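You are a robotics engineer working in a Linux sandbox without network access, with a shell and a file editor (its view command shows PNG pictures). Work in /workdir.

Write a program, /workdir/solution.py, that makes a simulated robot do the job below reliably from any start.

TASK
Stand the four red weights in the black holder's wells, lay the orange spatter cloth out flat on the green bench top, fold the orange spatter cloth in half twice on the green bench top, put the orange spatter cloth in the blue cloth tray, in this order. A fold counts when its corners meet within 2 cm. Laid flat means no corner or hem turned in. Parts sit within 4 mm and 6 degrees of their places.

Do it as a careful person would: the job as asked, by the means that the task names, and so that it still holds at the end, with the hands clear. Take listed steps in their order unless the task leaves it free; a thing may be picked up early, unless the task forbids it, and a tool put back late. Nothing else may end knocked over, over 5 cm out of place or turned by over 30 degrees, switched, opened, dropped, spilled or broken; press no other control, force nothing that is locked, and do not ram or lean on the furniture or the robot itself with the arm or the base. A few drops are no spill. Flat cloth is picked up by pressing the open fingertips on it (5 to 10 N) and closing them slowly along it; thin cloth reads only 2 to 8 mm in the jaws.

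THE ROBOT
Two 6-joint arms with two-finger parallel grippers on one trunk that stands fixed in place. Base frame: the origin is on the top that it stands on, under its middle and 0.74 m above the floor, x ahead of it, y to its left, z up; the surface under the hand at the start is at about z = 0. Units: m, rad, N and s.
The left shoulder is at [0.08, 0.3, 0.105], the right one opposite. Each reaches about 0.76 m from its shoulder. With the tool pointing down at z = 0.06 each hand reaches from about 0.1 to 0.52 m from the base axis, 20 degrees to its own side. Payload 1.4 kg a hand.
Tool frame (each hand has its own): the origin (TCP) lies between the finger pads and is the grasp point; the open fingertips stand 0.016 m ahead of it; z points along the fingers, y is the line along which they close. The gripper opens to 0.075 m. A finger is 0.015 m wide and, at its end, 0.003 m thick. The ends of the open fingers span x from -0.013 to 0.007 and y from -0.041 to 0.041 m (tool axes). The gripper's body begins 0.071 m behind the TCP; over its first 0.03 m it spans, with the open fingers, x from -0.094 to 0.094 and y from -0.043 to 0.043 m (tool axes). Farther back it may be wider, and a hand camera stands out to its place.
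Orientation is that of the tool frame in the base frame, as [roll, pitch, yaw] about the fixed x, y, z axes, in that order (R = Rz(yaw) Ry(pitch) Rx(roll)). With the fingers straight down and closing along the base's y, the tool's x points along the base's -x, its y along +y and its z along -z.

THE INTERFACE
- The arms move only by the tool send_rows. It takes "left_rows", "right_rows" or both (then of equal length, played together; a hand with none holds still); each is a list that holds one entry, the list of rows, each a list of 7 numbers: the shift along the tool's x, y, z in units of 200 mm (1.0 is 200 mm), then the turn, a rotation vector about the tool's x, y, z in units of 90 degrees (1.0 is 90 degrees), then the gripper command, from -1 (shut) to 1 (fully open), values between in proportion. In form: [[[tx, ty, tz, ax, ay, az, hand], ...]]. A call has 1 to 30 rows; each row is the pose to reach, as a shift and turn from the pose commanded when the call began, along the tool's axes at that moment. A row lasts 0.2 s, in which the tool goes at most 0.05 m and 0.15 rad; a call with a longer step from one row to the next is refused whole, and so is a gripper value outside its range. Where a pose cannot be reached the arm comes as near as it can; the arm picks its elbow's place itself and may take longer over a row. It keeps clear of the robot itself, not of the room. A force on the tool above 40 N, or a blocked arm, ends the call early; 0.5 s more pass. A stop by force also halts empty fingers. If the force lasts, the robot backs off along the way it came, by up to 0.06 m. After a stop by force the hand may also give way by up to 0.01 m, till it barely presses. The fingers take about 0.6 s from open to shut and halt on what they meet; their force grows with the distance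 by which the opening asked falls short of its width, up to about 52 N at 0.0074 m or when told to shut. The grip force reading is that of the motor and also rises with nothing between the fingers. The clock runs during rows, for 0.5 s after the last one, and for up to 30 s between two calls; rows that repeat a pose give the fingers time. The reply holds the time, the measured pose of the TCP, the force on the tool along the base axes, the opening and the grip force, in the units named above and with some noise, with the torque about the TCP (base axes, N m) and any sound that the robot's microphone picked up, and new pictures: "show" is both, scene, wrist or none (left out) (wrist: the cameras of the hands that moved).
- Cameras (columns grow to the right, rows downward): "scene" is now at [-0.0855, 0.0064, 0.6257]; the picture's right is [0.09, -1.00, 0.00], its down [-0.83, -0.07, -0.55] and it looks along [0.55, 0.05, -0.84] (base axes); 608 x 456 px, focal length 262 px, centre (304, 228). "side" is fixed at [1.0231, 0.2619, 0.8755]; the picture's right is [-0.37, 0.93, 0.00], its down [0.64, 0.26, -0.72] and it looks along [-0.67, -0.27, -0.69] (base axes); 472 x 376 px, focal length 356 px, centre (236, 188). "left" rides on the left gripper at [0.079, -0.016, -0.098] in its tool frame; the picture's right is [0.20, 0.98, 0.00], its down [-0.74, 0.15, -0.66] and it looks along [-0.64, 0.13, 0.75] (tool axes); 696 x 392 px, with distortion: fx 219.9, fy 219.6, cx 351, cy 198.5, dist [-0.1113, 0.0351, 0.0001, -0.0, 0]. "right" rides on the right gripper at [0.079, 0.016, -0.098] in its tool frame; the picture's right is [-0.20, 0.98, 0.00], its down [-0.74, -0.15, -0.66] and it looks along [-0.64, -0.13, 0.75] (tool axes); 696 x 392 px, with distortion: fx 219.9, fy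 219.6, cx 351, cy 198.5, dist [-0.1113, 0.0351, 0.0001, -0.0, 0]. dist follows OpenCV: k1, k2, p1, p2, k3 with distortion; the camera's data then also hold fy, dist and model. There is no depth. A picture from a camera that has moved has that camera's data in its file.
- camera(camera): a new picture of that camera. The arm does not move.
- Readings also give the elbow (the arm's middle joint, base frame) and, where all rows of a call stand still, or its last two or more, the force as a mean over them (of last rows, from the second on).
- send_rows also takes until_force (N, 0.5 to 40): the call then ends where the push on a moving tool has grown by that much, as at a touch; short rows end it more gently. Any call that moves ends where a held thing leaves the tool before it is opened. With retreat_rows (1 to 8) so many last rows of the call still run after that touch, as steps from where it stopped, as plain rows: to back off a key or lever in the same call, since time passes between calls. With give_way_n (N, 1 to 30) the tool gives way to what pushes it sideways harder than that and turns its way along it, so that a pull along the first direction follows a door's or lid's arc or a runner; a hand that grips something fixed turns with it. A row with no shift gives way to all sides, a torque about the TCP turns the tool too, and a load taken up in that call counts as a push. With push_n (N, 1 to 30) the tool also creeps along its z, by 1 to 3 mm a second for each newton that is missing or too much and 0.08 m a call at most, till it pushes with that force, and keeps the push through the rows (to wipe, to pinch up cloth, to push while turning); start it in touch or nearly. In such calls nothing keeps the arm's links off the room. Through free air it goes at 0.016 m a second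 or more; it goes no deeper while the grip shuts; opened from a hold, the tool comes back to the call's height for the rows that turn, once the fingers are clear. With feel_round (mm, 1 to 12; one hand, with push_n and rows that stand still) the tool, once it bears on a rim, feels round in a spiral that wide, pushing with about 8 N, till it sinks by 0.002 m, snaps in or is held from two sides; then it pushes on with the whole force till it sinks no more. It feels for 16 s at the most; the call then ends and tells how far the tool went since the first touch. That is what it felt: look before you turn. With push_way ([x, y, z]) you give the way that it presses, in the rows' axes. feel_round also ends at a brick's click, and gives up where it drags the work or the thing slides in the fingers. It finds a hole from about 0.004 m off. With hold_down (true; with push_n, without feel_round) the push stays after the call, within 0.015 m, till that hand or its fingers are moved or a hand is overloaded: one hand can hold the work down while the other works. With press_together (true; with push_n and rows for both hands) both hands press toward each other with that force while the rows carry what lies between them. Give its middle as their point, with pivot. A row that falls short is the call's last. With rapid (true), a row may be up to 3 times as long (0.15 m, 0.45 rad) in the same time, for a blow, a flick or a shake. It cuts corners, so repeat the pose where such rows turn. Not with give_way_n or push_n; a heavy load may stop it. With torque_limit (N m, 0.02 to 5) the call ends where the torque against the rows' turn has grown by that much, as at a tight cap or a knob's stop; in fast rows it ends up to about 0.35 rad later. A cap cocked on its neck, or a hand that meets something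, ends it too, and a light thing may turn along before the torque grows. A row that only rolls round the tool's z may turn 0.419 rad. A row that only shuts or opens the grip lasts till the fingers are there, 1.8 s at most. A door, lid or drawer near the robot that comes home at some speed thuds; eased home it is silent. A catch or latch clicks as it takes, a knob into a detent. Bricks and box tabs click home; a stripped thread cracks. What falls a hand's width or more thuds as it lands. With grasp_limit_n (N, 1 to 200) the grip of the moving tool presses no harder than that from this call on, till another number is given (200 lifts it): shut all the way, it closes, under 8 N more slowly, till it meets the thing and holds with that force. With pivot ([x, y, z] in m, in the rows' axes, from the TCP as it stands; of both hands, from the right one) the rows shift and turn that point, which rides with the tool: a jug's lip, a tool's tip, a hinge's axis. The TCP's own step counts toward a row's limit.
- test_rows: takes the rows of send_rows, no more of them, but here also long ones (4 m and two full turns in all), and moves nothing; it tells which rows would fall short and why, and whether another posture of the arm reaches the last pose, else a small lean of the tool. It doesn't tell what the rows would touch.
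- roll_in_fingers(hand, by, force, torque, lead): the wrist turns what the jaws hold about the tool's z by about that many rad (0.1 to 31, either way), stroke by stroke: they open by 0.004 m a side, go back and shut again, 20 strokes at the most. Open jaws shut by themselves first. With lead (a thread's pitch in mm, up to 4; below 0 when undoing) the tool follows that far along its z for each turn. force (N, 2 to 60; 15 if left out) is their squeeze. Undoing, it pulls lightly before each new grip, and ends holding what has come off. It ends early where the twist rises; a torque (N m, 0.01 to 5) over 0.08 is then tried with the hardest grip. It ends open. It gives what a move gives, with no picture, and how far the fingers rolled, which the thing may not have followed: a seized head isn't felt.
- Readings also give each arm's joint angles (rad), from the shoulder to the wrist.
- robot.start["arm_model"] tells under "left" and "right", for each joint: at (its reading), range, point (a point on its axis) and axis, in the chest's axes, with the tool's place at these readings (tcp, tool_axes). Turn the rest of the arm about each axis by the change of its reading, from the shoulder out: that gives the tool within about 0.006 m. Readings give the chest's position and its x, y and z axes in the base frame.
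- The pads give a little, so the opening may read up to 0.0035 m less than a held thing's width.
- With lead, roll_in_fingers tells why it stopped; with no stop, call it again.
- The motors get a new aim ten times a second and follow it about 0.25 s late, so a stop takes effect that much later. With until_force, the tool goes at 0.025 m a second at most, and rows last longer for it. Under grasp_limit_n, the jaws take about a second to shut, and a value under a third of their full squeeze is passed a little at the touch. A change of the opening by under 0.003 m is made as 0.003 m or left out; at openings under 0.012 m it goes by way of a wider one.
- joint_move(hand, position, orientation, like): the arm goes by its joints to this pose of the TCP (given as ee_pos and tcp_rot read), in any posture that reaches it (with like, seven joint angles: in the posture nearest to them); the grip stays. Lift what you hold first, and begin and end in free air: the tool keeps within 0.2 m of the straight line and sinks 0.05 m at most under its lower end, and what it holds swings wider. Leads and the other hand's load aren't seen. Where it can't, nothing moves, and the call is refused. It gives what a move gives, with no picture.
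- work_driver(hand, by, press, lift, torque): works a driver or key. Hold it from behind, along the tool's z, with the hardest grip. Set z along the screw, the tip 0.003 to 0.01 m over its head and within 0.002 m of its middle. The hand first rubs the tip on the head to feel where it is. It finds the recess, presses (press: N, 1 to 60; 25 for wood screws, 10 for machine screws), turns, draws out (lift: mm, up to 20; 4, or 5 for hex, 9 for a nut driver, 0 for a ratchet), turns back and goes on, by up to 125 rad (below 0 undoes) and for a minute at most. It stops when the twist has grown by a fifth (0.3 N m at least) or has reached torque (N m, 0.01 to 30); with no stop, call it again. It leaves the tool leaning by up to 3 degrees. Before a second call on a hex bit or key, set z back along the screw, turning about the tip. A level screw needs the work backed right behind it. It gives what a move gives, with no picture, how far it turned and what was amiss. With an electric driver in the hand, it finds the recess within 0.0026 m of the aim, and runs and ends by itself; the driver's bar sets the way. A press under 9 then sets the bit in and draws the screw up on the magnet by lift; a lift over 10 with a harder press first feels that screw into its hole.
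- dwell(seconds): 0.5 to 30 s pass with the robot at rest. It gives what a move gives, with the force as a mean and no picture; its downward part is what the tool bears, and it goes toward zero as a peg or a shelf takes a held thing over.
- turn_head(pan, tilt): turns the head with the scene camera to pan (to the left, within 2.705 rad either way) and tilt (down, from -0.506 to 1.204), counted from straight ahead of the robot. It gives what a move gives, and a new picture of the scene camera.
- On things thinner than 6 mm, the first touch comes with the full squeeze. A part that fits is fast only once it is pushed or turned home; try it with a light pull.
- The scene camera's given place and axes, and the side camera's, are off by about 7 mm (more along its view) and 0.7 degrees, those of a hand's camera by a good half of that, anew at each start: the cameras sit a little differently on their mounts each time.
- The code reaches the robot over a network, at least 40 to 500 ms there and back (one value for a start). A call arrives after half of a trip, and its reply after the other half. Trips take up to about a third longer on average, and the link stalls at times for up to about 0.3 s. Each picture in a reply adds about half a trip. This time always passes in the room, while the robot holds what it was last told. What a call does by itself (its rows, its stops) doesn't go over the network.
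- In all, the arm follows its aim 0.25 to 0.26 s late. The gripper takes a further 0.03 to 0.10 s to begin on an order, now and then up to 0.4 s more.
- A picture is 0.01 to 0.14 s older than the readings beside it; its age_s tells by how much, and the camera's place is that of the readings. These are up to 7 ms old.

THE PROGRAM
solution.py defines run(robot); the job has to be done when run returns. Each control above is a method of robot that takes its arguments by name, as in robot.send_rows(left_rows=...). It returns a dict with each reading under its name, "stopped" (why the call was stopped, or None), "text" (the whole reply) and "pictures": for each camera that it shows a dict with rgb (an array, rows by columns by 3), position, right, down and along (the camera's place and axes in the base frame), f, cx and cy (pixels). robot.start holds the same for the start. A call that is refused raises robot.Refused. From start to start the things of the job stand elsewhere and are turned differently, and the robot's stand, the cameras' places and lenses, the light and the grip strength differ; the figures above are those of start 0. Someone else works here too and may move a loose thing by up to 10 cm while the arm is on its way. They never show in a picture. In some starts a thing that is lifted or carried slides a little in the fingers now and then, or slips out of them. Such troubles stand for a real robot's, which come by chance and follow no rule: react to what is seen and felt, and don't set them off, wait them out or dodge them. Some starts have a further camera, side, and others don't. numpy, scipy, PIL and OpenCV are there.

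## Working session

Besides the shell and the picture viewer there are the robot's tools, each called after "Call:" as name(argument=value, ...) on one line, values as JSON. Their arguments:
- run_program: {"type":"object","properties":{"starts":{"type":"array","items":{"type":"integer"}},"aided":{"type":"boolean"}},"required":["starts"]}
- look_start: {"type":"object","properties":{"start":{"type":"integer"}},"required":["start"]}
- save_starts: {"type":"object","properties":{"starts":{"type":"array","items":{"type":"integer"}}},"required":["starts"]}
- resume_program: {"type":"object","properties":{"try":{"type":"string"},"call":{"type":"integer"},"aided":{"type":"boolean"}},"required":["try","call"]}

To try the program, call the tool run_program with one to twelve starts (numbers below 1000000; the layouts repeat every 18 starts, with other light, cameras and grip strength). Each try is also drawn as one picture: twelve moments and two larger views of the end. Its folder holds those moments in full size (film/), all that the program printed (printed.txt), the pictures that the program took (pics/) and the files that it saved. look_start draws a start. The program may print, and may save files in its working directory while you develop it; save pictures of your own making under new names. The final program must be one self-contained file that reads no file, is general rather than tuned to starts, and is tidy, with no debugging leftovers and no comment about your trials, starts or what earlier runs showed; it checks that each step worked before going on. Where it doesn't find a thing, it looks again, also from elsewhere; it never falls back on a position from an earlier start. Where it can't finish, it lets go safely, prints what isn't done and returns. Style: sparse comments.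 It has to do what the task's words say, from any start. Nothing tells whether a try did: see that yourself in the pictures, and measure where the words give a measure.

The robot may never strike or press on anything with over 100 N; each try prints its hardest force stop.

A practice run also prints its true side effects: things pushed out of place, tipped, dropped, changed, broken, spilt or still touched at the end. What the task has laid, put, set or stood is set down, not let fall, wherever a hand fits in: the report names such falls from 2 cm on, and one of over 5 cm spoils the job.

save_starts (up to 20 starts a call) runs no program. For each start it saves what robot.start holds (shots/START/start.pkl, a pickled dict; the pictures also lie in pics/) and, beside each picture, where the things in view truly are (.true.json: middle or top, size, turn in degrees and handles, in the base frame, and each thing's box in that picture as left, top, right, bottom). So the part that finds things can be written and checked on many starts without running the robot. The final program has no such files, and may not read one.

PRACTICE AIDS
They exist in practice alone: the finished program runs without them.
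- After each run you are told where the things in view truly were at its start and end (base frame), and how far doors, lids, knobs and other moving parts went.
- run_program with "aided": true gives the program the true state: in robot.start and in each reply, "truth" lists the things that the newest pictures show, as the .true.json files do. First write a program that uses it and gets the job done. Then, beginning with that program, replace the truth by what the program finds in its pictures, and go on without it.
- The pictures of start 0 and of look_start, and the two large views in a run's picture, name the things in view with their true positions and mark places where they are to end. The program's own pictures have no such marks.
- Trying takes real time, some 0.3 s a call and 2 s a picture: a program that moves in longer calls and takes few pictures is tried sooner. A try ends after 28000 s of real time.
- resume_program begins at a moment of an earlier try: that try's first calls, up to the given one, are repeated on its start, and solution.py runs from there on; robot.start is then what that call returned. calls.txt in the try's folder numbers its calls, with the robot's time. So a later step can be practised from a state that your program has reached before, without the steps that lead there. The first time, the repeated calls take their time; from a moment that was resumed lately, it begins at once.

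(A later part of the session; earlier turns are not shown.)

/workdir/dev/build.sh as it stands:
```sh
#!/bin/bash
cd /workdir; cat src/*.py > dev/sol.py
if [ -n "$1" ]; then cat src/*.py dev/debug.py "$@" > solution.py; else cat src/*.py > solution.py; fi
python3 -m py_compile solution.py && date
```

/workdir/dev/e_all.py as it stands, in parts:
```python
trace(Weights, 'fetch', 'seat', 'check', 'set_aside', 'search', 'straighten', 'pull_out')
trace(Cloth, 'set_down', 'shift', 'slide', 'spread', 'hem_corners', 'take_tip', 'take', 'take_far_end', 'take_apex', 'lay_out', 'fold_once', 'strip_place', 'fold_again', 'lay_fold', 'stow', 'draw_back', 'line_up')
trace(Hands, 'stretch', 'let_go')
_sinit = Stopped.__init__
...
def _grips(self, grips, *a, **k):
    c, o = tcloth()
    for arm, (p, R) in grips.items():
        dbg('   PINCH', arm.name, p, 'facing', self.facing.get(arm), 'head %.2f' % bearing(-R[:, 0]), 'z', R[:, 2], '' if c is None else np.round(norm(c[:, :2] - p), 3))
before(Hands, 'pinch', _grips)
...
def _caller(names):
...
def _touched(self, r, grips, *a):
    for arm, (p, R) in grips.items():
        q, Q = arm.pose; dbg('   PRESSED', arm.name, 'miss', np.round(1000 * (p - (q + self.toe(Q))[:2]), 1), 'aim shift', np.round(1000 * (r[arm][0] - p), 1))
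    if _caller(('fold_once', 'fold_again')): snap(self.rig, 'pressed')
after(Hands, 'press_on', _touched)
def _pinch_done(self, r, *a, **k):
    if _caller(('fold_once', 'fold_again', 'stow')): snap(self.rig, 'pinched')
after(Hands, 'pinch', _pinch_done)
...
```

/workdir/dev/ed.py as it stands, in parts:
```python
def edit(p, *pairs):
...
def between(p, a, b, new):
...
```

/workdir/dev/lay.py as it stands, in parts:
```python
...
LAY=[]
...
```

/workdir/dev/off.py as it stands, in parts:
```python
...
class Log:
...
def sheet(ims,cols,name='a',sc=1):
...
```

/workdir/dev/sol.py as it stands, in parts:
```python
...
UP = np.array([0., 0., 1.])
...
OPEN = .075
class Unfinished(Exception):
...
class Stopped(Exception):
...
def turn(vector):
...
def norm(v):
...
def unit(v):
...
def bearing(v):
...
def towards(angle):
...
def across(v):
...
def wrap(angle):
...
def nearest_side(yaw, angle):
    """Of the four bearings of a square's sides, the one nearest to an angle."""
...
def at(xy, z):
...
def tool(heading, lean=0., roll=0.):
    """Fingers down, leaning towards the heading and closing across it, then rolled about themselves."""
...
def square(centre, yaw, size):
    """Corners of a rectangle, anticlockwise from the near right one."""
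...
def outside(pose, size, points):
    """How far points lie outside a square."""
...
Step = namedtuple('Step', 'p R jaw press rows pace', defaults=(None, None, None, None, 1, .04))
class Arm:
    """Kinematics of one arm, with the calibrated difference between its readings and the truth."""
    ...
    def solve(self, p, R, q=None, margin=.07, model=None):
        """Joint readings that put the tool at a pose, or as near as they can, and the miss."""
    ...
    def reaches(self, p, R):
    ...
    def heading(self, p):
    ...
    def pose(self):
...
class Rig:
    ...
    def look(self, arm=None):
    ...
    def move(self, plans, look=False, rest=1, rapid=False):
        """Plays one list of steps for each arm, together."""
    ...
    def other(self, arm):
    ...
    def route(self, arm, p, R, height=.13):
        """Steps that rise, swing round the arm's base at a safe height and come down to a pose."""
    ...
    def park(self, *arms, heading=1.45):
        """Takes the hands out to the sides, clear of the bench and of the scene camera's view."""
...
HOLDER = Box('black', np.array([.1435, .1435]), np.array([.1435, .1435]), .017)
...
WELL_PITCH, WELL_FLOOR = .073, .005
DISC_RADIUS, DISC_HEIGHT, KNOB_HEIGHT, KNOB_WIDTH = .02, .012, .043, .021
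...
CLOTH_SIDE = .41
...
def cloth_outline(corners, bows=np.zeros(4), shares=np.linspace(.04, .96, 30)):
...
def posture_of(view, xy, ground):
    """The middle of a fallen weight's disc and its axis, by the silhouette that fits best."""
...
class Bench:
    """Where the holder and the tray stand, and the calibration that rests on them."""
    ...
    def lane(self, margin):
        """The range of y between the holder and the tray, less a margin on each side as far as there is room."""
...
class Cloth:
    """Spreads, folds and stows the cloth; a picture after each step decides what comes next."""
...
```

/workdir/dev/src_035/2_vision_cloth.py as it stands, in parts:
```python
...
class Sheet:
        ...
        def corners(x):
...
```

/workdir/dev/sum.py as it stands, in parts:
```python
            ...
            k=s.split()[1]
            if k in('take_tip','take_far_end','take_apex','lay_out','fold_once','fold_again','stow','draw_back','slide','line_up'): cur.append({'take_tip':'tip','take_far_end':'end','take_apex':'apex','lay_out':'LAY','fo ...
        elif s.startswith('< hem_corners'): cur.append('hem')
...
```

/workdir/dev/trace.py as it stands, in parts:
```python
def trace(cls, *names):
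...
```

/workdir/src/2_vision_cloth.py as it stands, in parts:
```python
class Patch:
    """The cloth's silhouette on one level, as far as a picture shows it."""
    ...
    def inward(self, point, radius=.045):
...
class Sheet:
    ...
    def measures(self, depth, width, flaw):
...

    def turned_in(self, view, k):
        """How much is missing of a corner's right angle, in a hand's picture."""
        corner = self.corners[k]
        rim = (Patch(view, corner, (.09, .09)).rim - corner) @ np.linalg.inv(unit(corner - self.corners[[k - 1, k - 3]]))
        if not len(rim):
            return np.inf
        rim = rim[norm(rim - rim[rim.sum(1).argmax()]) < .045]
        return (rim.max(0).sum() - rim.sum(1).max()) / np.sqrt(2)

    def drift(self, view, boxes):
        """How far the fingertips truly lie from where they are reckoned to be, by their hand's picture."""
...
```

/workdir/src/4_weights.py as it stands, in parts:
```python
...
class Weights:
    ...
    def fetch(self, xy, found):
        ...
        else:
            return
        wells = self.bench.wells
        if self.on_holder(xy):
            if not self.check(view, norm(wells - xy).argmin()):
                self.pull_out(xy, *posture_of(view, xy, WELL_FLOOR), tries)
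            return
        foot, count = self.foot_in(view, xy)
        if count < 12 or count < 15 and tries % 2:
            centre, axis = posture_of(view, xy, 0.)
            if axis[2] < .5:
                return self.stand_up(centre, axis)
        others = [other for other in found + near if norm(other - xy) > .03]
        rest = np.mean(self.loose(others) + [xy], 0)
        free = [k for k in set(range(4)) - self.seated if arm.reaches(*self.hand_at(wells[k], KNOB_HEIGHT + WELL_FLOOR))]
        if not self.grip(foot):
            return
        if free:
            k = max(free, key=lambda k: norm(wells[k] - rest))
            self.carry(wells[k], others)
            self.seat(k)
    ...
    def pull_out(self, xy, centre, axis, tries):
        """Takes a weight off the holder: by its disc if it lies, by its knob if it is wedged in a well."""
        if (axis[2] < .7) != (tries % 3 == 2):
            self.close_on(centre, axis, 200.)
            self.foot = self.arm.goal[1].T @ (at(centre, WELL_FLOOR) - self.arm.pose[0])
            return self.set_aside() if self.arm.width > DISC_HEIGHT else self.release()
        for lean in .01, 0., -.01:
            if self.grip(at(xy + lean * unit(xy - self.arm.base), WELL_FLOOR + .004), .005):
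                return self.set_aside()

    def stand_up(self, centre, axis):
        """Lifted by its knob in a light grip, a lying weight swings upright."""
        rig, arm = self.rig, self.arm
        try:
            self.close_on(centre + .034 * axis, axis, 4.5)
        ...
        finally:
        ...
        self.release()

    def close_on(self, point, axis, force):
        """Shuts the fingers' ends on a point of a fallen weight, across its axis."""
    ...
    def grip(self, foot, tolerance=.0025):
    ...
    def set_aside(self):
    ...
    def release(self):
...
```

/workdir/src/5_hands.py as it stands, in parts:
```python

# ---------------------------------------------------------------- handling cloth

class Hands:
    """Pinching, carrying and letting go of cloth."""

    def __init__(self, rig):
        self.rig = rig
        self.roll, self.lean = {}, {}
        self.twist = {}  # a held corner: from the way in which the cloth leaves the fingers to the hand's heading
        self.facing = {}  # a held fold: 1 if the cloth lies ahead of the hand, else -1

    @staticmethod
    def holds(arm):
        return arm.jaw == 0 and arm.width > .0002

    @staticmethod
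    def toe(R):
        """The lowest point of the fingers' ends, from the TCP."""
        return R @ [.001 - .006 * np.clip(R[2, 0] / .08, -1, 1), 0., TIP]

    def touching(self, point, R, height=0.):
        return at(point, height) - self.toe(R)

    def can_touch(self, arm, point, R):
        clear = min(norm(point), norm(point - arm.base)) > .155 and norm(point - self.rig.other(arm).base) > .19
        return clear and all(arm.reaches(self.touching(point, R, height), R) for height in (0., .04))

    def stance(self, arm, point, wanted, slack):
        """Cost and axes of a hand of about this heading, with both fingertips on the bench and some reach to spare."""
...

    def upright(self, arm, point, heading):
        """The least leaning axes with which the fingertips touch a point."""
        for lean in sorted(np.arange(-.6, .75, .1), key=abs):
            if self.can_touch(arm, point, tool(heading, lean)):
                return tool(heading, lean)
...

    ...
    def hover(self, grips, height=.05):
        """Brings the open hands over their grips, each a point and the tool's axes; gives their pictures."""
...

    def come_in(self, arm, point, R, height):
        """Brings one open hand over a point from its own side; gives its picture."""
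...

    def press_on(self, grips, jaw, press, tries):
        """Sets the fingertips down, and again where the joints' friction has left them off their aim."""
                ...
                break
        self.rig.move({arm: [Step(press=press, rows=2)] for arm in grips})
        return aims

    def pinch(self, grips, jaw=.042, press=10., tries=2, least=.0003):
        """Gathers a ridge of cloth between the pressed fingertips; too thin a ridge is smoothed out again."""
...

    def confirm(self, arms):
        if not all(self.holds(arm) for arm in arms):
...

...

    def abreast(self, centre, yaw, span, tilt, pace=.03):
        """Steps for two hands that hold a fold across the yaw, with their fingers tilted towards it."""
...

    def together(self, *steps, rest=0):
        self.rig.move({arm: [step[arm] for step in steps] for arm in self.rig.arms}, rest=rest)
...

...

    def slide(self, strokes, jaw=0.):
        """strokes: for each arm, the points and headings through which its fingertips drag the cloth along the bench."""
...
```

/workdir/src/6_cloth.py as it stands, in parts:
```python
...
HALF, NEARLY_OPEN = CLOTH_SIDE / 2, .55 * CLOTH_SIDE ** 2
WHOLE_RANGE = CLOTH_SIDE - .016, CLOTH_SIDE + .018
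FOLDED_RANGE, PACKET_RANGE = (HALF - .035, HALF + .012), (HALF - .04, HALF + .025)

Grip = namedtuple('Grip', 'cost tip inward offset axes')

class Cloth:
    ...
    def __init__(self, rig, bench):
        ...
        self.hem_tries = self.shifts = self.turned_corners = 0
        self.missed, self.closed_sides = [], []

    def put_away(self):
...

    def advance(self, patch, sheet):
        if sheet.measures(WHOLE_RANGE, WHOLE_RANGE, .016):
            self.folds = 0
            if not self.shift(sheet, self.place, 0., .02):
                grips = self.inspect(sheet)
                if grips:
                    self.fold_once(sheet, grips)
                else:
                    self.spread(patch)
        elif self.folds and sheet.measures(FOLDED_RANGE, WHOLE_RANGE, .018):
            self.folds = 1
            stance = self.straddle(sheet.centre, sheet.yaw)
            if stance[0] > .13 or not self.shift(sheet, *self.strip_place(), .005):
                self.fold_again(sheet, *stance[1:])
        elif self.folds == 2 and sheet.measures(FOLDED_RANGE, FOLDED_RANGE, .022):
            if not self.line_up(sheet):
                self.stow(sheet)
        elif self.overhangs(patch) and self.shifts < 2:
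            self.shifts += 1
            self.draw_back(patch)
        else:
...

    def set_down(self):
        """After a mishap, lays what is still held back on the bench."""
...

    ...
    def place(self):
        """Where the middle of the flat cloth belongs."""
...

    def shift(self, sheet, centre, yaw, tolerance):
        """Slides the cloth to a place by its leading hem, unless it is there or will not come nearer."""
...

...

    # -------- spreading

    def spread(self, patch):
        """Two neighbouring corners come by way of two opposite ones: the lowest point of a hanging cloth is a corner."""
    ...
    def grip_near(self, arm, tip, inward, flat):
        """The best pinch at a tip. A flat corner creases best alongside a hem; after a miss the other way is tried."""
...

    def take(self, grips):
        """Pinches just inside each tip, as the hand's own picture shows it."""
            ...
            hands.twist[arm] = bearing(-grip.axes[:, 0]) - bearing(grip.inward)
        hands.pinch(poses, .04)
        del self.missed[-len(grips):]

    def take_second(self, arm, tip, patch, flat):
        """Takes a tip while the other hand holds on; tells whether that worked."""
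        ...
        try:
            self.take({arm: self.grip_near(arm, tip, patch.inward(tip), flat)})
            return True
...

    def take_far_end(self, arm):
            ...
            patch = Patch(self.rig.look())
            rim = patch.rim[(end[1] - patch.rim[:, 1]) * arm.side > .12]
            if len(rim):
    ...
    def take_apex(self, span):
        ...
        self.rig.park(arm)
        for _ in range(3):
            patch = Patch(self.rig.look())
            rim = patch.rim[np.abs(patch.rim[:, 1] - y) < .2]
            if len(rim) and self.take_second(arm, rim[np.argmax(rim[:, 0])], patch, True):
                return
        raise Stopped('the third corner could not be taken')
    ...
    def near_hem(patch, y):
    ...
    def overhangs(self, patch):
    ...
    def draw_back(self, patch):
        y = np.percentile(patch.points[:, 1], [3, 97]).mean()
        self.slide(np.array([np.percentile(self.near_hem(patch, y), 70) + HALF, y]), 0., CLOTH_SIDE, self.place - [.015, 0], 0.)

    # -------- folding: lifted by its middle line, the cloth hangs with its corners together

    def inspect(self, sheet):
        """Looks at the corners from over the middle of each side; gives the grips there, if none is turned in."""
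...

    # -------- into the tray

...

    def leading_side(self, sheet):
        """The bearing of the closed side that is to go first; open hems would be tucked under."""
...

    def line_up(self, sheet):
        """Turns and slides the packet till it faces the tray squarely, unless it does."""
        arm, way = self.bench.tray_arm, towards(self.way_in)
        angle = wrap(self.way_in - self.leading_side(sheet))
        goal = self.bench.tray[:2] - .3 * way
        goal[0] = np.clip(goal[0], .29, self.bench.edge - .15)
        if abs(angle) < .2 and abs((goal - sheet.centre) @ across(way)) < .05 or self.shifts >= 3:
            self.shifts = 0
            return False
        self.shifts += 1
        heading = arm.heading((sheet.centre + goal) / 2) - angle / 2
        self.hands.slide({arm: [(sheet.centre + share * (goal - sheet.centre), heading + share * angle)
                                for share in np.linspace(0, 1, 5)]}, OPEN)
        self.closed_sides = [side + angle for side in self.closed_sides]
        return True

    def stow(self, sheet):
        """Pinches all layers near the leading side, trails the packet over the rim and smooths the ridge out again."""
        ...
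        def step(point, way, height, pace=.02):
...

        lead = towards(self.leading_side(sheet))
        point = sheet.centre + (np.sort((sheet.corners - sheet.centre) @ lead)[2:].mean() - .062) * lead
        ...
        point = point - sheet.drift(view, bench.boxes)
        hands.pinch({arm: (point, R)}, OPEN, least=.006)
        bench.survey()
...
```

```bash
cd /workdir/dev; cp -r ../src src_041; cat > /tmp/p.py <<'E'
from ed import *
H='src/5_hands.py'; C='src/6_cloth.py'; W='src/4_weights.py'
edit(H,
("""        self.roll, self.lean = {}, {}
""","""        self.roll = {}
"""),
("""        self.facing = {}  # a held fold: 1 if the cloth lies ahead of the hand, else -1
""",""),
("""    def upright(self, arm, point, heading):
        \"\"\"The least leaning axes with which the fingertips touch a point.\"\"\"
        for lean in sorted(np.arange(-.6, .75, .1), key=abs):
""","""    def upright(self, arm, point, heading, least=-.6):
        \"\"\"The least leaning axes with which the fingertips touch a point.\"\"\"
        for lean in sorted(np.arange(least, .75, .1), key=abs):
"""))
between(H,"    def come_in(","    def press_on(","")
between(H,"    def pinch(","    def confirm(",'''    def pinch(self, grips, jaw, forces=(40., 45.), tries=2, widths=(.0003, .02)):
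        """Gathers a ridge of cloth between the pressed fingertips; one of the wrong thickness is smoothed out again."""
        rig = self.rig
        aims = self.press_on(grips, jaw, tries)
        rig.move({arm: [Step(jaw=.014, rows=int(jaw / .006))] for arm in grips}, rest=0)
        for force in forces:
            try:
                rig.grip(grips, [0., 0.], force)
            except Stopped:
                rig.move({arm: [Step(self.touching(*aim), aim[1], 0., PRESS), Step(rows=3)] for arm, aim in aims.items()})
        if not all(widths[0] < arm.width < widths[1] for arm in grips):
            rig.grip(grips, [jaw / 2, jaw], 200.)
        rig.move({arm: [Step(press=0.), Step(self.touching(*aim, .025), pace=.012)] for arm, aim in aims.items()}, rest=0)
        for arm, (point, R) in grips.items():
            self.roll[arm] = wrap(bearing(-R[:, 0]) - arm.heading(point))
        self.confirm(grips)

''')
edit(H,("def press_on(self, grips, jaw, press, tries):","def press_on(self, grips, jaw, tries):"),
("[Step(press=press, rows=2)] for arm in grips})","[Step(press=PRESS, rows=2)] for arm in grips})"),
("""class Hands:
""","""PRESS = 10.


class Hands:
"""),("handling cloth\n\nPRESS","handling cloth\n\nPRESS"))
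between(H,"    def abreast(","    def together(",'''    @staticmethod
    def least_lean(span):
        """Hands that are close together lean apart."""
        return .3 if span < .25 else -.5

    def abreast(self, centre, yaw, span, tilt, pace=.03):
        """Steps for two hands that hold a fold across the yaw, with their fingers tilted towards it."""
        steps, line, least = {}, -across(towards(yaw)), self.least_lean(span)
        changes = sorted(itertools.product(np.arange(-.8, .85, .1), np.arange(least, least + 1.05, .1)),
                         key=lambda change: abs(change[0]) + 1.5 * abs(change[1]))
        for arm in self.rig.arms:
            p = np.array(centre) - at(arm.side * span / 2 * line, 0)
            options = [turn(at(line, 0) * (tilt + more)) @ tool(bearing(line * arm.side), lean) for more, lean in changes]
            steps[arm] = Step(p, next((R for R in options if arm.reaches(p, R)), options[0]), press=0., pace=pace)
        return steps

''')
between(H,"    def slide(",None,'''    def stroke(self, arm, path, spots):
        """Fingertip poses that follow a spot of the cloth along its path; the first of the spots that is within reach."""
        for spot, swivel in itertools.product(spots, (0., .5, -.5, 1., -1., 1.5, -1.5)):
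            points = np.array([pose[:2] + turn(UP * pose[2])[:2, :2] @ spot for pose in path])
            headings = path[:, 2] - path[:, 2].mean() + arm.heading(points.mean(0)) * min(1., np.ptp(path[:, 2])) + swivel
            with suppress(Stopped):
                return [(point, self.upright(arm, point, heading)) for point, heading in zip(points, headings)]
        raise Stopped('out of reach')

    def slide(self, path, spots, jaw=0.):
        """Drags the cloth along the bench through a path of poses."""
        plans = {}
        for arm in spots:
            poses = self.stroke(arm, path, spots[arm])
            plans[arm] = self.rig.route(arm, self.touching(*poses[0], .04), poses[0][1]) + [
                Step(jaw=jaw, rows=2), Step(self.touching(*poses[0]), pace=.01), Step(press=5., rows=2),
                *(Step(self.touching(*pose), pose[1], pace=.012) for pose in poses[1:]),
                Step(rows=2), Step(press=0.), Step(self.touching(*poses[-1], .04), pace=.02), Step(jaw=max(jaw, .02))]
        self.rig.move(plans, rest=0)
''')

edit(C,("""        self.missed, self.closed_sides = [], []
""","""        self.missed, self.closed_side = [], np.pi
"""))
between(C,"    def advance(","    def set_down(",'''    def advance(self, patch, sheet):
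        if sheet.measures(WHOLE_RANGE, WHOLE_RANGE, .016):
            self.folds = 0
            if not self.shift(sheet) and not self.fold(sheet):
                self.spread(patch)
        elif self.folds and sheet.is_about(FOLDED_RANGE, WHOLE_RANGE, .018):
            self.folds = 1
            if not self.turn_strip(sheet):
                self.fold(sheet)
        elif self.folds == 2 and sheet.measures(FOLDED_RANGE, FOLDED_RANGE, .022):
            if not self.line_up(sheet):
                self.stow(sheet)
        elif self.overhangs(patch) and self.shifts < 2:
            self.shifts += 1
            self.draw_back(patch)
        else:
            self.folds = self.shifts = 0
            self.spread(patch)

''')
between(C,"    def shift(","    # -------- spreading",'''    def shift(self, sheet):
        """Slides the flat cloth to its place, unless it is there or will not come nearer."""
        off = norm(sheet.corners - square(self.place, 0., CLOTH_SIDE)).max()
        tight = self.bench.room(sheet.corners) < 0 or sheet.corners[:, 0].max() > self.bench.edge - .004
        if off < (.02 if tight else .045) or self.shifts >= 2:
            self.shifts = 0
            return False
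        self.shifts += 1
        self.draw(at(sheet.centre, sheet.yaw), at(self.place, 0.))
        return True

    def draw(self, pose, goal):
        """Both hands press on near the hem that goes first."""
        way = 1 if goal[0] > pose[0] + .01 else -1
        self.hands.slide(np.array([pose, goal]), {
            arm: [(way * (HALF - inset), arm.side * aside) for inset in (.05, .075, .1, .13) for aside in (.11, .06, .16)]
            for arm in self.rig.arms})

''')
edit(C,("    def take(self, grips):","    def take(self, grips, jaw=.04, thickest=.02):"),
("hands.pinch(poses, .04)","hands.pinch(poses, jaw, widths=(.0003, thickest))"),
("def take_second(self, arm, tip, patch, flat):","def take_second(self, arm, tip, patch, flat, *pinch):"),
("self.take({arm: self.grip_near(arm, tip, patch.inward(tip), flat)})","self.take({arm: self.grip_near(arm, tip, patch.inward(tip), flat)}, *pinch)"),
("rim = patch.rim[(end[1] - patch.rim[:, 1]) * arm.side > .12]","rim = patch.rim[(end[1] - patch.rim[:, 1]) * arm.side > .18]"),
("""        for _ in range(3):
            patch = Patch(self.rig.look())
            rim = patch.rim[np.abs(patch.rim[:, 1] - y) < .2]
            if len(rim) and self.take_second(arm, rim[np.argmax(rim[:, 0])], patch, True):
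""","""        for jaw in .04, .03, .024, .03:
            patch = Patch(self.rig.look())
            rim = patch.rim[(np.abs(patch.rim[:, 1] - y) < .2) & (norm(patch.rim - self.rig.other(arm).goal[0][:2]) > .22)]
            if len(rim) and self.take_second(arm, rim[np.argmax(rim[:, 0])], patch, True, jaw, ONE_RIDGE):
"""),
("""        self.slide(np.array([np.percentile(self.near_hem(patch, y), 70) + HALF, y]), 0., CLOTH_SIDE, self.place - [.015, 0], 0.)
""","""        self.draw(np.array([np.percentile(self.near_hem(patch, y), 70) + HALF, y, 0.]), at(self.place - [.015, 0], 0.))
"""),
("""Grip = namedtuple""","""ONE_RIDGE = .0028  # a pinch that is thicker holds more than one layer

Grip = namedtuple"""),
("HALF + .025)\n\nONE","HALF + .025)\nONE"))
between(C,"    def inspect(","    # -------- into the tray",'''    def fold(self, sheet):
        """Folds the cloth across its yaw, unless the hands' pictures show a corner turned in."""
        hands, grips = self.hands, {}
        least = hands.least_lean(sheet.widths.mean())
        for arm in self.rig.arms:
            point = self.side_middle(arm, sheet)
            grips[arm] = point, hands.upright(arm, point, sheet.yaw - arm.side * np.pi / 2, least)
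        views = hands.hover(grips)
        for arm, (point, R) in grips.items():
            grips[arm] = point - [1.2, 1.] * sheet.drift(views[arm], self.bench.boxes), R
        if not self.folds and max(sheet.turned_in(views[arm], k + arm.side + 1)
                                  for arm in views for k in (0, 1)) > .009 + .002 * self.turned_corners:
            self.turned_corners += 1
            return False
        hands.pinch(grips, OPEN, (15.,) if self.folds else (40.,), tries=3)
        left, right = (grips[arm][0] for arm in self.rig.arms)
        span, middle = norm(left - right) + .01, (left + right) / 2
        hands.together(hands.abreast(at(middle + [.02, 0], .12), sheet.yaw, span, 0., .02),
                       hands.abreast(at(middle + [.05, 0], .27), 0., span, .3))
        self.folds, self.closed_side = self.folds + 1, np.pi
        self.lay_fold(span, middle[1])
        return True

    @staticmethod
    def side_middle(arm, sheet):
        right, left = sheet.corners[:2].mean(0), sheet.corners[2:].mean(0)
        middle, bow = (left, sheet.bows[2]) if arm.side > 0 else (right, sheet.bows[0])
        return middle + arm.side * (.018 - bow) * unit(right - left) - [.0025, 0]

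    def lay_fold(self, span, y):
        """Draws the hanging halves in over the bench's edge, which keeps their hems from turning under."""
        hands, edge = self.hands, self.bench.edge

        def steps(*path):
            return [hands.abreast([edge + x, y, z], 0., span, tilt, pace) for x, z, tilt, pace in path]

        hands.together(*steps((-.075, .27, .5, .03), (.035, .25, .7, .03), (.04, .13, .7, .03)), rest=2)
        hands.together(*steps((-.025, .05, .7, .02), (-.115, .035, .6, .02), (-.235, .025, .5, .02), (-.265, .02, .5, .01)), rest=1)
        away = steps((-.295, .028, .5, .008), (-.295, .07, .5, .04))
        self.rig.move({arm: [Step(jaw=arm.width * 2.5 + .01), *(step[arm] for step in away)] for arm in self.rig.arms}, rest=0)

    def turn_strip(self, sheet):
        """Turns the strip lengthwise, unless it lies so; the hands then stand abreast for the second fold too."""
        rig, bench = self.rig, self.bench
        axis = (sheet.yaw + np.pi / 2 * (sheet.widths[0] > sheet.depths[0])) % np.pi
        goal = np.array([self.place[0], np.clip(0., *bench.lane(HALF / 2 + .06)), 0.])
        if abs(np.sin(axis)) < (.5 if self.shifts else .2) and sheet.corners[:, 0].max() < bench.edge + .005 * self.shifts:
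            self.shifts = 0
            return False
        self.shifts += 1
        options, shares = [], np.linspace(0, 1, 9)[:, None]
        for far, ahead, aside in itertools.product(rig.arms, (0., .03), (0., .025, -.025)):
            start = at(sheet.centre, axis - np.pi * (far is rig.right))
            path = start + shares * (goal - start) + np.sin(np.pi * shares) * [ahead, aside, 0]
            room = min(bench.room(cloth_outline(square(pose, pose[2], (CLOTH_SIDE, HALF)))[1][:, :2]) for pose in path[1:])
            options.append((abs(start[2]) + ahead + abs(aside) - 30 * min(room, .008), far, path))
        for _, far, path in sorted(options, key=lambda option: option[0]):
            spots = {arm: [(way * end, 0.) for end in (.11, .09)] for arm, way in ((far, 1), (rig.other(far), -1))}
            if all(self.hands.stroke(arm, path, spots[arm]) for arm in spots):
                self.hands.slide(path, spots)
                return True
        raise Stopped('the strip is out of reach')

''')
edit(H,("""                return [(point, self.upright(arm, point, heading)) for point, heading in zip(points, headings)]
        raise Stopped('out of reach')
""","""                return [(point, self.upright(arm, point, heading)) for point, heading in zip(points, headings)]
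        return None
"""),("""            poses = self.stroke(arm, path, spots[arm])
""","""            poses = self.stroke(arm, path, spots[arm])
            if not poses:
                raise Stopped('out of reach')
"""))
between(C,"    def leading_side(","    def stow(",'''    def line_up(self, sheet):
        """Turns and slides the packet till its last fold faces the tray squarely, unless it does."""
        way = towards(self.way_in)
        self.closed_side = nearest_side(sheet.yaw, self.closed_side)
        angle = wrap(self.way_in - self.closed_side)
        goal = self.bench.tray[:2] - .3 * way
        goal[0] = np.clip(goal[0], .29, self.bench.edge - .15)
        if abs(angle) < .2 and abs((goal - sheet.centre) @ across(way)) < .05 or self.shifts >= 3:
            self.shifts = 0
            return False
        self.shifts += 1
        self.hands.slide(np.linspace(at(sheet.centre, 0.), at(goal, angle), 5), {self.bench.tray_arm: [(0., 0.)]}, OPEN)
        self.closed_side += angle
        return True

''')
edit(C,("lead = towards(self.leading_side(sheet))","lead = towards(self.closed_side)"),
("hands.pinch({arm: (point, R)}, OPEN, least=.006)","hands.pinch({arm: (point, R)}, OPEN, (20.,), widths=(.005, .03))"))
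edit('src/2_vision_cloth.py',("    def turned_in(","""    def is_about(self, short, long, flaw):
        return self.measures(short, long, flaw) or self.measures(long, short, flaw)

    def turned_in("""))
edit(W,("""        if count < 12 or count < 15 and tries % 2:
            centre, axis = posture_of(view, xy, 0.)
            if axis[2] < .5:
                return self.stand_up(centre, axis)
""","""        if count < 12 or tries % 2:
            centre, axis = posture_of(view, xy, 0.)
            if axis[2] < .5:
                cramped = outside(self.bench.holder, HOLDER.top[0], centre[:2]) < .04
                return self.move_aside(centre, axis, 0.) if tries % 3 == 2 * (not cramped) else self.stand_up(centre, axis)
"""),
("""            self.close_on(centre, axis, 200.)
            self.foot = self.arm.goal[1].T @ (at(centre, WELL_FLOOR) - self.arm.pose[0])
            return self.set_aside() if self.arm.width > DISC_HEIGHT else self.release()
""","""            return self.move_aside(centre, axis, WELL_FLOOR)
"""),
("""    def stand_up(""","""    def move_aside(self, centre, axis, ground):
        self.close_on(centre, axis, 200.)
        self.foot = self.arm.goal[1].T @ (at(centre, ground) - self.arm.pose[0])
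        return self.set_aside() if self.arm.width > DISC_HEIGHT else self.release()

    def stand_up("""))
edit('dev/e_all.py',("'set_down', 'shift', 'slide', 'spread'","'set_down', 'shift', 'draw', 'spread'"),("'fold_once', 'strip_place', 'fold_again', 'lay_fold'","'fold', 'turn_strip', 'lay_fold'"),
("'facing', self.facing.get(arm), ",""),
("if _caller(('fold_once', 'fold_again')): snap","if _caller(('fold',)): snap"),
("_caller(('fold_once', 'fold_again', 'stow'))","_caller(('fold', 'stow'))"),
("trace(Hands, 'stretch', 'let_go')","trace(Hands, 'stretch', 'let_go', 'slide')"))
edit('dev/sum.py',("'fold_once','fold_again','stow','draw_back','slide','line_up'","'fold_once','fold_again','fold','stow','draw_back','slide','line_up','turn_strip'"))
E
PYTHONPATH=. python3 /tmp/p.py && ./build.sh && cat off.py | head -60; cat t_stow.py
```

```text
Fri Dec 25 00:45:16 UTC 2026
from sol import *
import sol,pickle,glob,os,sys
np.set_printoptions(suppress=True,linewidth=200,precision=4)
class Log:
    def __init__(s,d):
        L=pickle.load(open(d+'/log.pkl','rb')); s.start=L['start']; s.log=L['log']
        class R: start=L['start']
        s.holder,s.tray=L.get('holder'),L.get('tray')
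        s.rig=Rig(R)
    def pics(s,name):
        return [i for i,e in enumerate(s.log) if name in e['reply'].get('pictures',{})]
    def view(s,i,name,raw=False):
        e=s.log[i]
        if name in('scene','side'):
            v=View(e['reply']['pictures'][name]); return v if raw or name=='side' else v.corrected(e['scene_error'])
        a=getattr(s.rig,name); a.q=e['arms'][name]['q']
        if not raw:
            for k in('error','lens_place','lens_turn'): setattr(a,k,e['arms'][name][k])
        return View(e['reply']['pictures'][name],a)
    def truth(s,word,i=None):
        T=s.start['truth'] if i is None else s.log[i]['reply'].get('truth',[])
        return [t for t in T if word in t['name']]
def draw(v,outs,sc=1,flip=None):
    im=cv2.resize(v.rgb,None,fx=sc,fy=sc,interpolation=cv2.INTER_CUBIC) if sc!=1 else v.rgb.copy()
    for o in outs:
        for u in v.project(o if isinstance(o,np.ndarray) else o[1]):
            if np.abs(u).max()<5000: cv2.circle(im,tuple(np.round((u+.5)*sc-.5).astype(int)),1,(255,255,0),-1)
    return im[::-1,::-1].copy() if (hasattr(v,'q') if flip is None else flip) else im
def sheet(ims,cols,name='a',sc=1):
    if sc!=1: ims=[cv2.resize(i,None,fx=sc,fy=sc,interpolation=cv2.INTER_AREA) for i in ims]
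    H=max(i.shape[0] for i in ims);W=max(i.shape[1] for i in ims)
    M=np.zeros(((len(ims)+cols-1)//cols*H,cols*W,3),np.uint8)
    for k,i in enumerate(ims): M[k//cols*H:k//cols*H+i.shape[0],k%cols*W:k%cols*W+i.shape[1]]=i
    cv2.imwrite(f'/workdir/view/{name}.png',M[:,:,::-1])
def label(im,t):
    im=np.ascontiguousarray(im); cv2.putText(im,str(t),(4,16),0,.55,(255,255,0),1,cv2.LINE_AA); return im
def tagged(dirs,crop=None,cams=None,tags=None,sc=1,name='a',cols=None):
    rows=[]
    for d in dirs:
        L=Log(d); row=[]
        for i,e in enumerate(L.log):
            if 'tag' not in e or (tags and not any(e['tag'].startswith(t) for t in tags)): continue
            for cam in e['reply'].get('pictures',{}):
                if cams and cam not in cams: continue
                v=L.view(i,cam); im=v.rgb.copy()
                T=[t for t in e['reply'].get('truth',[]) if 'spatter' in t['name']]
                im=np.clip(im*(120/max(np.median(im[...,1]),60)),0,255).astype(np.uint8)
                P=v.project(np.array(T[0]['own_corners'])) if T else []
                if cam in('left','right'): im=im[::-1,::-1].copy(); P=np.array(im.shape[1::-1])-1-P if len(P) else P; box=(180,90,520,392)
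                elif cam=='scene': box=(134,60,474,362)
                else:
                    u=v.project(np.array([.36,0,.15])).astype(int); x=np.clip(u[0]-135,0,im.shape[1]-270); y=np.clip(u[1]-120,0,im.shape[0]-240); box=(x,y,x+270,y+240)
                k=340*sc/(box[2]-box[0]); im=cv2.resize(im[box[1]:box[3],box[0]:box[2]],None,fx=k,fy=k,interpolation=cv2.INTER_CUBIC if k>=1 else cv2.INTER_AREA)
                for j,p in enumerate(P):
                    if np.abs(p).max()<3000:
                        q=((p-box[:2]+.5)*k).astype(int); cv2.circle(im,tuple(q),1,(255,255,255),-1); cv2.putText(im,str(j),tuple(q+[3,-3]),0,.4,(255,255,255),1)
                row.append(label(im,d.split('start')[-1]+' '+e['tag']))
        rows.append(row)
    n=cols or max(map(len,rows))
    sheet([im for r in rows for im in r+[np.zeros((2,2,3),np.uint8)]*(-len(r)%n)],n,name)
"""reach of line_up and stow on all layouts, against a fake robot"""
from off import *
from lay import LAY
L=Log('/workdir/runs/032_start4'); rig=L.rig
worst=[0]
def call(name,**kw):
    for a in rig.arms: a.q=a.goal_q; a.width=.011
    class V: pass
    rig.views={a:None for a in rig.arms}
    return {'stopped':None}
rig.call=call
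_c=Arm.command
def command(self,p,R,press):
    worst[0]=max(worst[0],self.solve(p,R,self.goal_q,.03)[1]); return _c(self,p,R,press)
Arm.command=command
class S:
    def __init__(s,c,yaw): s.centre=np.array(c); s.yaw=nearest_side(yaw,0.); s.corners=square(s.centre,s.yaw,.205)
    def drift(s,*a): return np.zeros(2)
for k in range(18):
    b=Bench(rig); b.holder,b.tray,b.edge=np.array(LAY[k]['holder']),np.array(LAY[k]['tray']),LAY[k]['far']-.005; b.holder_arm,b.tray_arm=rig.right,rig.left; b.survey=lambda:None
    for a in rig.arms: a.obstacles=b.obstacles
    for far in rig.arms:
        c=Cloth(rig,b); c.closed_sides=[np.pi,-far.side*np.pi/2]; rig.park(*rig.arms); worst[0]=0
        s=S([b.edge-.153,np.clip(.05*far.side,*b.lane(HALF/2+.03))],0.); out='%d %s'%(k,far.name)
        try:
            ang=wrap(c.way_in-c.leading_side(s))
            if c.line_up(s):
                g=rig.left.goal[0][:2]; s=S(g,ang); out+=' turn %.0f to %s miss %.4f'%(np.degrees(ang),g.round(2),worst[0]); rig.park(*rig.arms); worst[0]=0
                assert not c.line_up(s)
            c.stow(s); out+=' stow miss %.4f'%worst[0]
        except Stopped as e: out+=' !'+str(e)
        print(out)
```

```bash
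cd /workdir/dev; cat > t_all.py <<'E'
"""reach of all cloth steps on all layouts, against a fake robot"""
from off import *
from lay import LAY
import time
L=Log('/workdir/runs/032_start4'); rig=L.rig
for a in rig.arms: a.error[:]=0
worst=[0]
def call(name,**kw):
    for a in rig.arms: a.q=a.goal_q; a.width=W[0]
    rig.views={a:None for a in rig.arms}
    return {'stopped':None}
W=[.0025]
rig.call=call
_c=Arm.command
def command(self,p,R,press):
    worst[0]=max(worst[0],self.solve(p,R,self.goal_q,.03)[1]); return _c(self,p,R,press)
Arm.command=command
class S:
    def __init__(s,c,yaw,size):
        s.centre=np.array(c[:2]); s.yaw=yaw; s.corners=square(s.centre,s.yaw,size); s.bows=np.zeros(4); s.depths=np.full(2,size[0]); s.widths=np.full(2,size[1])
    def drift(s,*a): return np.zeros(2)
    def turned_in(s,*a): return 0
last=[0]; _s=Hands.slide; info=['']
def slide(s,path,spots,*a):
    last[0]=path; info[0]=''
    for arm in spots:
        P=s.stroke(arm,path,spots[arm])
        if P:
            sp=(P[0][0]-path[0][:2])@turn(UP*path[0][2])[:2,:2]
            info[0]+=' %s(%.0f,%.0f)h%.1f..%.1f l%.1f'%(arm.name[0],*(1000*sp),bearing(-P[0][1][:,0]),bearing(-P[-1][1][:,0]),max(np.arccos(-R[2,2]) for _,R in P))
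    _s(s,path,spots,*a)
Hands.slide=slide
for k in map(int,sys.argv[1:]) if sys.argv[1:] else range(18):
    b=Bench(rig); b.holder,b.tray,b.edge=np.array(LAY[k]['holder']),np.array(LAY[k]['tray']),LAY[k]['far']-.005; b.holder_arm,b.tray_arm=rig.right,rig.left; b.survey=lambda:None
    for a in rig.arms: a.obstacles=b.obstacles
    c=Cloth(rig,b); out=['%d'%k]; t=time.time()
    def do(n,f):
        rig.park(*rig.arms); worst[0]=0; info[0]=''
        try: f(); out.append(n+info[0]+(' MISS %.3f'%worst[0] if worst[0]>.002 else ''))
        except Stopped as e: out.append(n+' !'+str(e))
    W[0]=.0025
    do('back',lambda:c.draw(at(c.place+[.1,0],0),at(c.place-[.015,0],0)))
    do('F1',lambda:c.fold(S(c.place,0,(.41,.41))))
    do('turn',lambda:c.turn_strip(S([b.edge-.175,c.place[1]],0,(.205,.415))))
    P=last[0]; out.append('room %.3f'%min(b.room(cloth_outline(square(p,p[2],(.41,.205)))[1][:,:2]) for p in P)); c.shifts=0
    do('F2',lambda:c.fold(S(P[-1],0,(.41,.205))))
    do('line',lambda:c.line_up(S([b.edge-.175,P[-1][1]],0,(.205,.205))))
    P=last[0]; W[0]=.011; s=S(P[-1],nearest_side(P[-1][2],0),(.205,.205))
    do('stow',lambda:(c.line_up(s) and print('again'),c.stow(s)))
    print(' | '.join(out),'%.0fs'%(time.time()-t),flush=True)
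E
python3 t_all.py 0 1 2 3 4 5 6 7 8 > /tmp/a.txt & python3 t_all.py 9 10 11 12 13 14 15 16 17; wait; cat /tmp/a.txt
```

```text
9 | back l(-155,110)h-0.0..-0.0 l0.0 r(-155,-110)h-0.0..-0.0 l0.0 | F1 | turn l(110,0)h0.3..-1.3 l0.3 r(-110,-0)h1.5..-0.1 l0.0 | room 0.017 | F2 | line l(0,0)h0.2..-1.4 l0.1 | stow 2s
10 | back l(-155,110)h-0.0..-0.0 l0.0 r(-155,-110)h-0.0..-0.0 l0.0 | F1 | turn l(110,0)h0.3..-1.3 l0.3 r(-110,-0)h1.5..-0.1 l0.0 | room 0.017 | F2 | line l(0,0)h0.3..-1.5 l0.1 | stow 2s
11 | back l(-155,160)h-0.0..-0.0 l0.0 r(-155,-60)h-0.0..-0.0 l0.0 | F1 | turn l(110,0)h0.1..-1.5 l0.3 r(-110,-0)h1.4..-0.2 l0.0 | room -0.011 | F2 | line l(0,0)h-0.1..-1.6 l0.1 | stow 3s
12 | back l(-155,110)h-0.0..-0.0 l0.0 r(-155,-110)h-0.0..-0.0 l0.0 | F1 | turn l(110,0)h0.3..-1.3 l0.3 r(-110,-0)h1.5..-0.0 l0.0 | room 0.019 | F2 | line l(0,0)h-0.0..-1.1 l0.1 | stow 2s
13 | back l(-155,110)h-0.0..-0.0 l0.0 r(-155,-110)h-0.0..-0.0 l0.0 | F1 | turn l(110,0)h0.3..-1.3 l0.3 r(-110,-0)h1.5..-0.1 l0.0 | room 0.017 | F2 | line l(0,0)h0.1..-1.1 l0.1 | stow 2s
14 | back l(-155,110)h-0.0..-0.0 l0.0 r(-155,-110)h-0.0..-0.0 l0.0 | F1 | turn l(110,0)h0.1..-1.4 l0.3 r(-110,-0)h1.4..-0.2 l0.0 | room 0.016 | F2 | line l(0,0)h0.2..-1.7 l0.1 | stow 2s
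15 | back l(-155,110)h-0.0..-0.0 l0.0 r(-155,-110)h-0.0..-0.0 l0.0 | F1 | turn l(110,0)h0.3..-1.3 l0.3 r(-110,-0)h1.5..-0.1 l0.0 | room 0.017 | F2 | line l(0,0)h0.3..-1.5 l0.1 | stow 2s
16 | back l(-155,110)h-0.0..-0.0 l0.0 r(-155,-110)h-0.0..-0.0 l0.0 | F1 | turn l(110,0)h0.3..-1.3 l0.3 r(-110,-0)h1.5..-0.1 l0.0 | room 0.017 | F2 | line l(0,0)h0.2..-1.4 l0.1 | stow 2s
17 | back l(-155,110)h-0.0..-0.0 l0.0 r(-155,-110)h-0.0..-0.0 l0.0 | F1 | turn r(110,-0)h-0.3..1.3 l0.3 l(-110,0)h-1.5..0.0 l0.0 | room -0.002 | F2 | line l(0,0)h0.3..-1.7 l0.1 | stow 2s
0 | back l(-155,110)h-0.0..-0.0 l0.0 r(-155,-110)h-0.0..-0.0 l0.0 | F1 | turn l(110,0)h0.2..-1.3 l0.3 r(-110,-0)h1.5..-0.1 l0.0 | room 0.014 | F2 | line l(0,0)h0.0..-1.5 l0.1 | stow 2s
1 | back l(-155,110)h-0.0..-0.0 l0.0 r(-155,-110)h-0.0..-0.0 l0.0 | F1 | turn l(110,0)h0.3..-1.3 l0.3 r(-110,-0)h1.5..-0.1 l0.0 | room 0.007 | F2 | line l(0,0)h0.0..-1.5 l0.1 | stow 2s
2 | back l(-155,110)h-0.0..-0.0 l0.0 r(-155,-110)h-0.0..-0.0 l0.0 | F1 | turn l(110,0)h0.3..-1.3 l0.3 r(-110,-0)h1.5..-0.1 l0.0 | room 0.017 | F2 | line l(0,0)h0.2..-1.3 l0.1 | stow 2s
3 | back l(-155,110)h-0.0..-0.0 l0.0 r(-155,-110)h-0.0..-0.0 l0.0 | F1 | turn l(110,0)h0.2..-1.4 l0.1 r(-110,-0)h1.6..0.0 l0.0 | room 0.037 | F2 | line l(0,0)h0.0..-1.4 l0.0 | stow 2s
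4 | back l(-155,110)h-0.0..-0.0 l0.0 r(-155,-110)h-0.0..-0.0 l0.0 | F1 | turn l(110,0)h0.2..-1.4 l0.3 r(-110,-0)h1.5..-0.1 l0.0 | room 0.023 | F2 | line l(0,0)h-0.1..-1.1 l0.1 | stow 2s
5 | back l(-155,110)h-0.0..-0.0 l0.0 r(-155,-110)h-0.0..-0.0 l0.0 | F1 | turn l(110,0)h0.2..-1.4 l0.3 r(-110,-0)h1.4..-0.2 l0.0 | room 0.013 | F2 | line l(0,0)h0.2..-1.7 l0.1 | stow 2s
6 | back l(-130,110)h-0.0..-0.0 l0.2 r(-155,-110)h-0.0..-0.0 l0.0 | F1 | turn l(110,0)h0.6..-1.0 l0.1 r(-110,-0)h1.7..0.2 l0.3 | room -0.001 | F2 | line l(0,0)h0.3..-1.0 l0.0 | stow 3s
7 | back l(-155,110)h-0.0..-0.0 l0.0 r(-155,-110)h-0.0..-0.0 l0.0 | F1 | turn l(110,0)h0.3..-1.3 l0.3 r(-110,-0)h1.5..-0.1 l0.0 | room 0.016 | F2 | line l(0,0)h0.1..-1.6 l0.1 | stow 2s
8 | back l(-155,110)h-0.0..-0.0 l0.0 r(-155,-110)h-0.0..-0.0 l0.0 | F1 | turn l(110,0)h0.3..-1.3 l0.3 r(-110,-0)h1.5..-0.1 l0.0 | room 0.016 | F2 | line l(0,0)h0.4..-1.7 l0.1 | stow 2s
```

```bash
cd /workdir/dev; cat > e_nospread.py <<'E'
def _stop(self, *a): raise Unfinished('enough')
Cloth.spread = _stop
E
python3 resume.py 040_start140 108 dev/trace.py dev/e_all.py dev/e_nospread.py
```

```text
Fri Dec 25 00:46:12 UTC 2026
```

Call:
resume_program(try="040_start140", call=108, aided=true)

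```text
start 140: the program ran to its end; ended at 285 s after 4 calls; force stops 0; side effects: none; picture: runs/042_start140/film.png
truly, at the start (base frame, m): red cloth weight middle [0.466, -0.497, 0.023], turned 104.0 degrees; red cloth weight middle [0.528, -0.299, 0.023], turned -54.0 degrees; red cloth weight middle [0.432, -0.321, 0.023], turned -13.0 degrees; red cloth weight middle [0.485, -0.419, 0.023], turned -151.0 degrees; orange spatter cloth middle [0.367, -0.03, 0.025], its own corners [[0.417, -0.158, 0.001], [0.452, -0.02, 0.001], [0.21, 0.03, 0.003], [0.397, -0.139, 0.027]], 17% lying open; green bench top top [0.235, -0.05, 0.0], turned 90.0 degrees; cloth tray top [0.33, 0.337, 0.004], turned 67.0 degrees; blue cloth tray middle [0.33, 0.337, 0.015], turned 67.0 degrees
truly, at the end (base frame, m): red cloth weight middle [0.346, -0.447, 0.028], turned 103.0 degrees; red cloth weight middle [0.346, -0.374, 0.028], turned -68.0 degrees; red cloth weight middle [0.272, -0.446, 0.028], turned -44.0 degrees; red cloth weight middle [0.272, -0.373, 0.028], turned -155.0 degrees; orange spatter cloth middle [0.361, -0.089, 0.002], its own corners [[0.153, -0.295, 0.001], [0.566, -0.291, 0.001], [0.574, 0.116, 0.006], [0.164, 0.115, 0.001]], 98% lying open; green bench top top [0.235, -0.05, 0.0], turned 90.0 degrees; cloth tray top [0.33, 0.337, 0.004], turned 67.0 degrees; blue cloth tray middle [0.33, 0.337, 0.015], turned 67.0 degrees
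^^^
  File "solution.py", line 1799, in h
    f(self, *a, **k); return g(self, *a, **k)
                             ~^^^^^^^^^^^^^^^
  File "solution.py", line 1374, in advance
    self.spread(patch)
    ~~~~~~~~~~~^^^^^^^
  File "solution.py", line 1915, in _stop
    def _stop(self, *a): raise Unfinished('enough')
                         ^^^^^^^^^^^^^^^^^^^^^^^^^^
<run_path>.Unfinished: enough
```

```bash
cd /workdir; grep -v "fit " runs/042_start140/dbg.txt | cut -c1-200 | head -20
```

```text
[109 0]    true resumed [[0.153, -0.295, 0.001], [0.566, -0.291, 0.001], [0.574, 0.116, 0.006], [0.164, 0.115, 0.001]]
[110 0]    TRUE [[0.153, -0.295, 0.001], [0.566, -0.291, 0.001], [0.574, 0.116, 0.006], [0.164, 0.115, 0.001]] 0.98 gaps [407 410 410 413 571 588]
[110 0]    SHEET c [ 0.362  -0.0901] yaw -0.01 d [0.4161 0.4144] w [0.4097 0.4092] flaw 0.0056 area 1.001
[110 0] > shift [.] 
[110 0] < shift False
[110 0] > fold [.] 
[112 285]    DRIFT [-0.0128 -0.0081] cloth only [-0.0169 -0.0084] hand [0.3611 0.0934 0.0665]
[112 285]    DRIFT [-0.007   0.0067] cloth only [-0.0136  0.007 ] hand [ 0.3532 -0.2727  0.0641]
[112 285]    TURNED 2 0
[112 285]    TURNED 3 5
[112 285]    TURNED 0 2
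[112 285]    TURNED 1 10
[112 285] < fold False
[112 285] Traceback (most recent call last):
  File "solution.py", line 1756, in g
    f(robot)
    ~^^^^^^^
  File "solution.py", line 1913, in _resumed_run
    cloth.put_away(); print('Done.')
    ~~~~~~~~~~~~~~^^
```

```bash
cd /workdir; for d in runs/0{35,36,37,38,39,40,41}_*; do [ -f $d/dbg.txt ] && awk -v d=$d '/TRUE/{t=$0} /TURNED/{s=s" "$5; n++; if(n==4){print substr(d,6), s, "|", substr(t,index(t,"TRUE")+5); s="";n=0}}' $d/dbg.txt; done | cut -c1-220
```

```text
036_start4  8 2 2 2 | [[0.155, -0.257, 0.001], [0.569, -0.266, 0.003], [0.582, 0.146, 0.001], [0.17, 0.148, 0.001]] 0.98 gaps [405 412 412 414 575 587]
037_start110  6 21 1 7 | [[0.174, -0.203, 0.01], [0.586, -0.183, 0.001], [0.575, 0.223, 0.003], [0.184, 0.181, 0.017]] 0.97 gaps [384 393 406 413 543 585]
037_start111  5 6 9 3 | [[0.126, 0.203, 0.007], [0.117, -0.204, 0.001], [0.529, -0.21, 0.001], [0.537, 0.199, 0.001]] 0.98 gaps [407 409 411 412 577 582]
037_start113  4 0 6 4 | [[0.59, 0.139, 0.004], [0.582, -0.268, 0.002], [0.167, -0.269, 0.001], [0.174, 0.143, 0.004]] 0.98 gaps [407 412 415 416 579 588]
037_start120  2 9 3 1 | [[0.163, -0.22, 0.001], [0.573, -0.216, 0.005], [0.577, 0.196, 0.001], [0.17, 0.177, 0.024]] 0.99 gaps [398 408 410 412 563 587]
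037_start122  2 1 5 1 | [[0.164, -0.295, 0.003], [0.579, -0.289, 0.001], [0.58, 0.121, 0.003], [0.168, 0.11, 0.001]] 0.98 gaps [405 410 412 415 573 588]
037_start122  0 3 10 1 | [[0.171, -0.294, 0.008], [0.584, -0.291, 0.001], [0.589, 0.117, 0.005], [0.18, 0.118, 0.001]] 0.98 gaps [408 409 412 413 575 586]
040_start126  9 2 4 6 | [[0.161, -0.224, 0.003], [0.572, -0.217, 0.001], [0.566, 0.196, 0.001], [0.155, 0.181, 0.003]] 0.98 gaps [405 411 411 413 576 583]
040_start127  4 2 4 6 | [[0.567, 0.202, 0.001], [0.154, 0.184, 0.001], [0.161, -0.222, 0.005], [0.576, -0.208, 0.002]] 0.98 gaps [406 410 413 415 576 587]
040_start128  3 3 1 9 | [[0.129, -0.183, 0.002], [0.541, -0.22, 0.001], [0.591, 0.182, 0.001], [0.183, 0.226, 0.003]] 0.98 gaps [405 410 413 414 572 589]
040_start128  5 3 1 8 | [[0.153, -0.202, 0.003], [0.567, -0.208, 0.001], [0.581, 0.2, 0.001], [0.168, 0.211, 0.003]] 0.99 gaps [408 413 413 414 579 587]
040_start129  5 3 4 9 | [[0.059, -0.165, 0.001], [0.465, -0.245, 0.001], [0.556, 0.155, 0.001], [0.15, 0.23, 0.001]] 0.98 gaps [405 410 413 414 570 591]
040_start129  6 4 2 8 | [[0.105, -0.21, 0.001], [0.52, -0.204, 0.001], [0.522, 0.205, 0.001], [0.108, 0.198, 0.001]] 0.99 gaps [408 409 414 415 576 588]
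040_start131  5 3 1 8 | [[0.128, -0.25, 0.003], [0.537, -0.29, 0.001], [0.587, 0.11, 0.001], [0.174, 0.15, 0.001]] 0.97 gaps [403 403 411 415 570 583]
040_start135  10 2 7 5 | [[0.175, -0.219, 0.005], [0.136, 0.188, 0.001], [0.548, 0.23, 0.001], [0.584, -0.175, 0.008]] 0.99 gaps [407 409 411 414 577 584]
040_start135  9 2 6 10 | [[0.162, -0.204, 0.006], [0.152, 0.205, 0.001], [0.566, 0.217, 0.001], [0.574, -0.191, 0.001]] 0.98 gaps [408 409 412 414 579 584]
040_start140  1 5 4 8 | [[0.153, -0.295, 0.001], [0.566, -0.291, 0.001], [0.574, 0.116, 0.006], [0.164, 0.115, 0.001]] 0.98 gaps [407 410 410 413 571 588]
040_start140  5 3 3 10 | [[0.56, -0.294, 0.001], [0.146, -0.281, 0.004], [0.17, 0.125, 0.006], [0.582, 0.106, 0.008]] 0.97 gaps [401 407 412 414 572 583]
040_start143  3 9 6 8 | [[0.133, -0.212, 0.001], [0.184, 0.189, 0.005], [0.586, 0.157, 0.012], [0.542, -0.239, 0.005]] 0.95 gaps [398 403 404 410 558 584]
041_start140  1 4 4 8 | [[0.153, -0.295, 0.001], [0.566, -0.291, 0.001], [0.574, 0.116, 0.006], [0.164, 0.115, 0.001]] 0.98 gaps [407 410 410 413 571 588]
```

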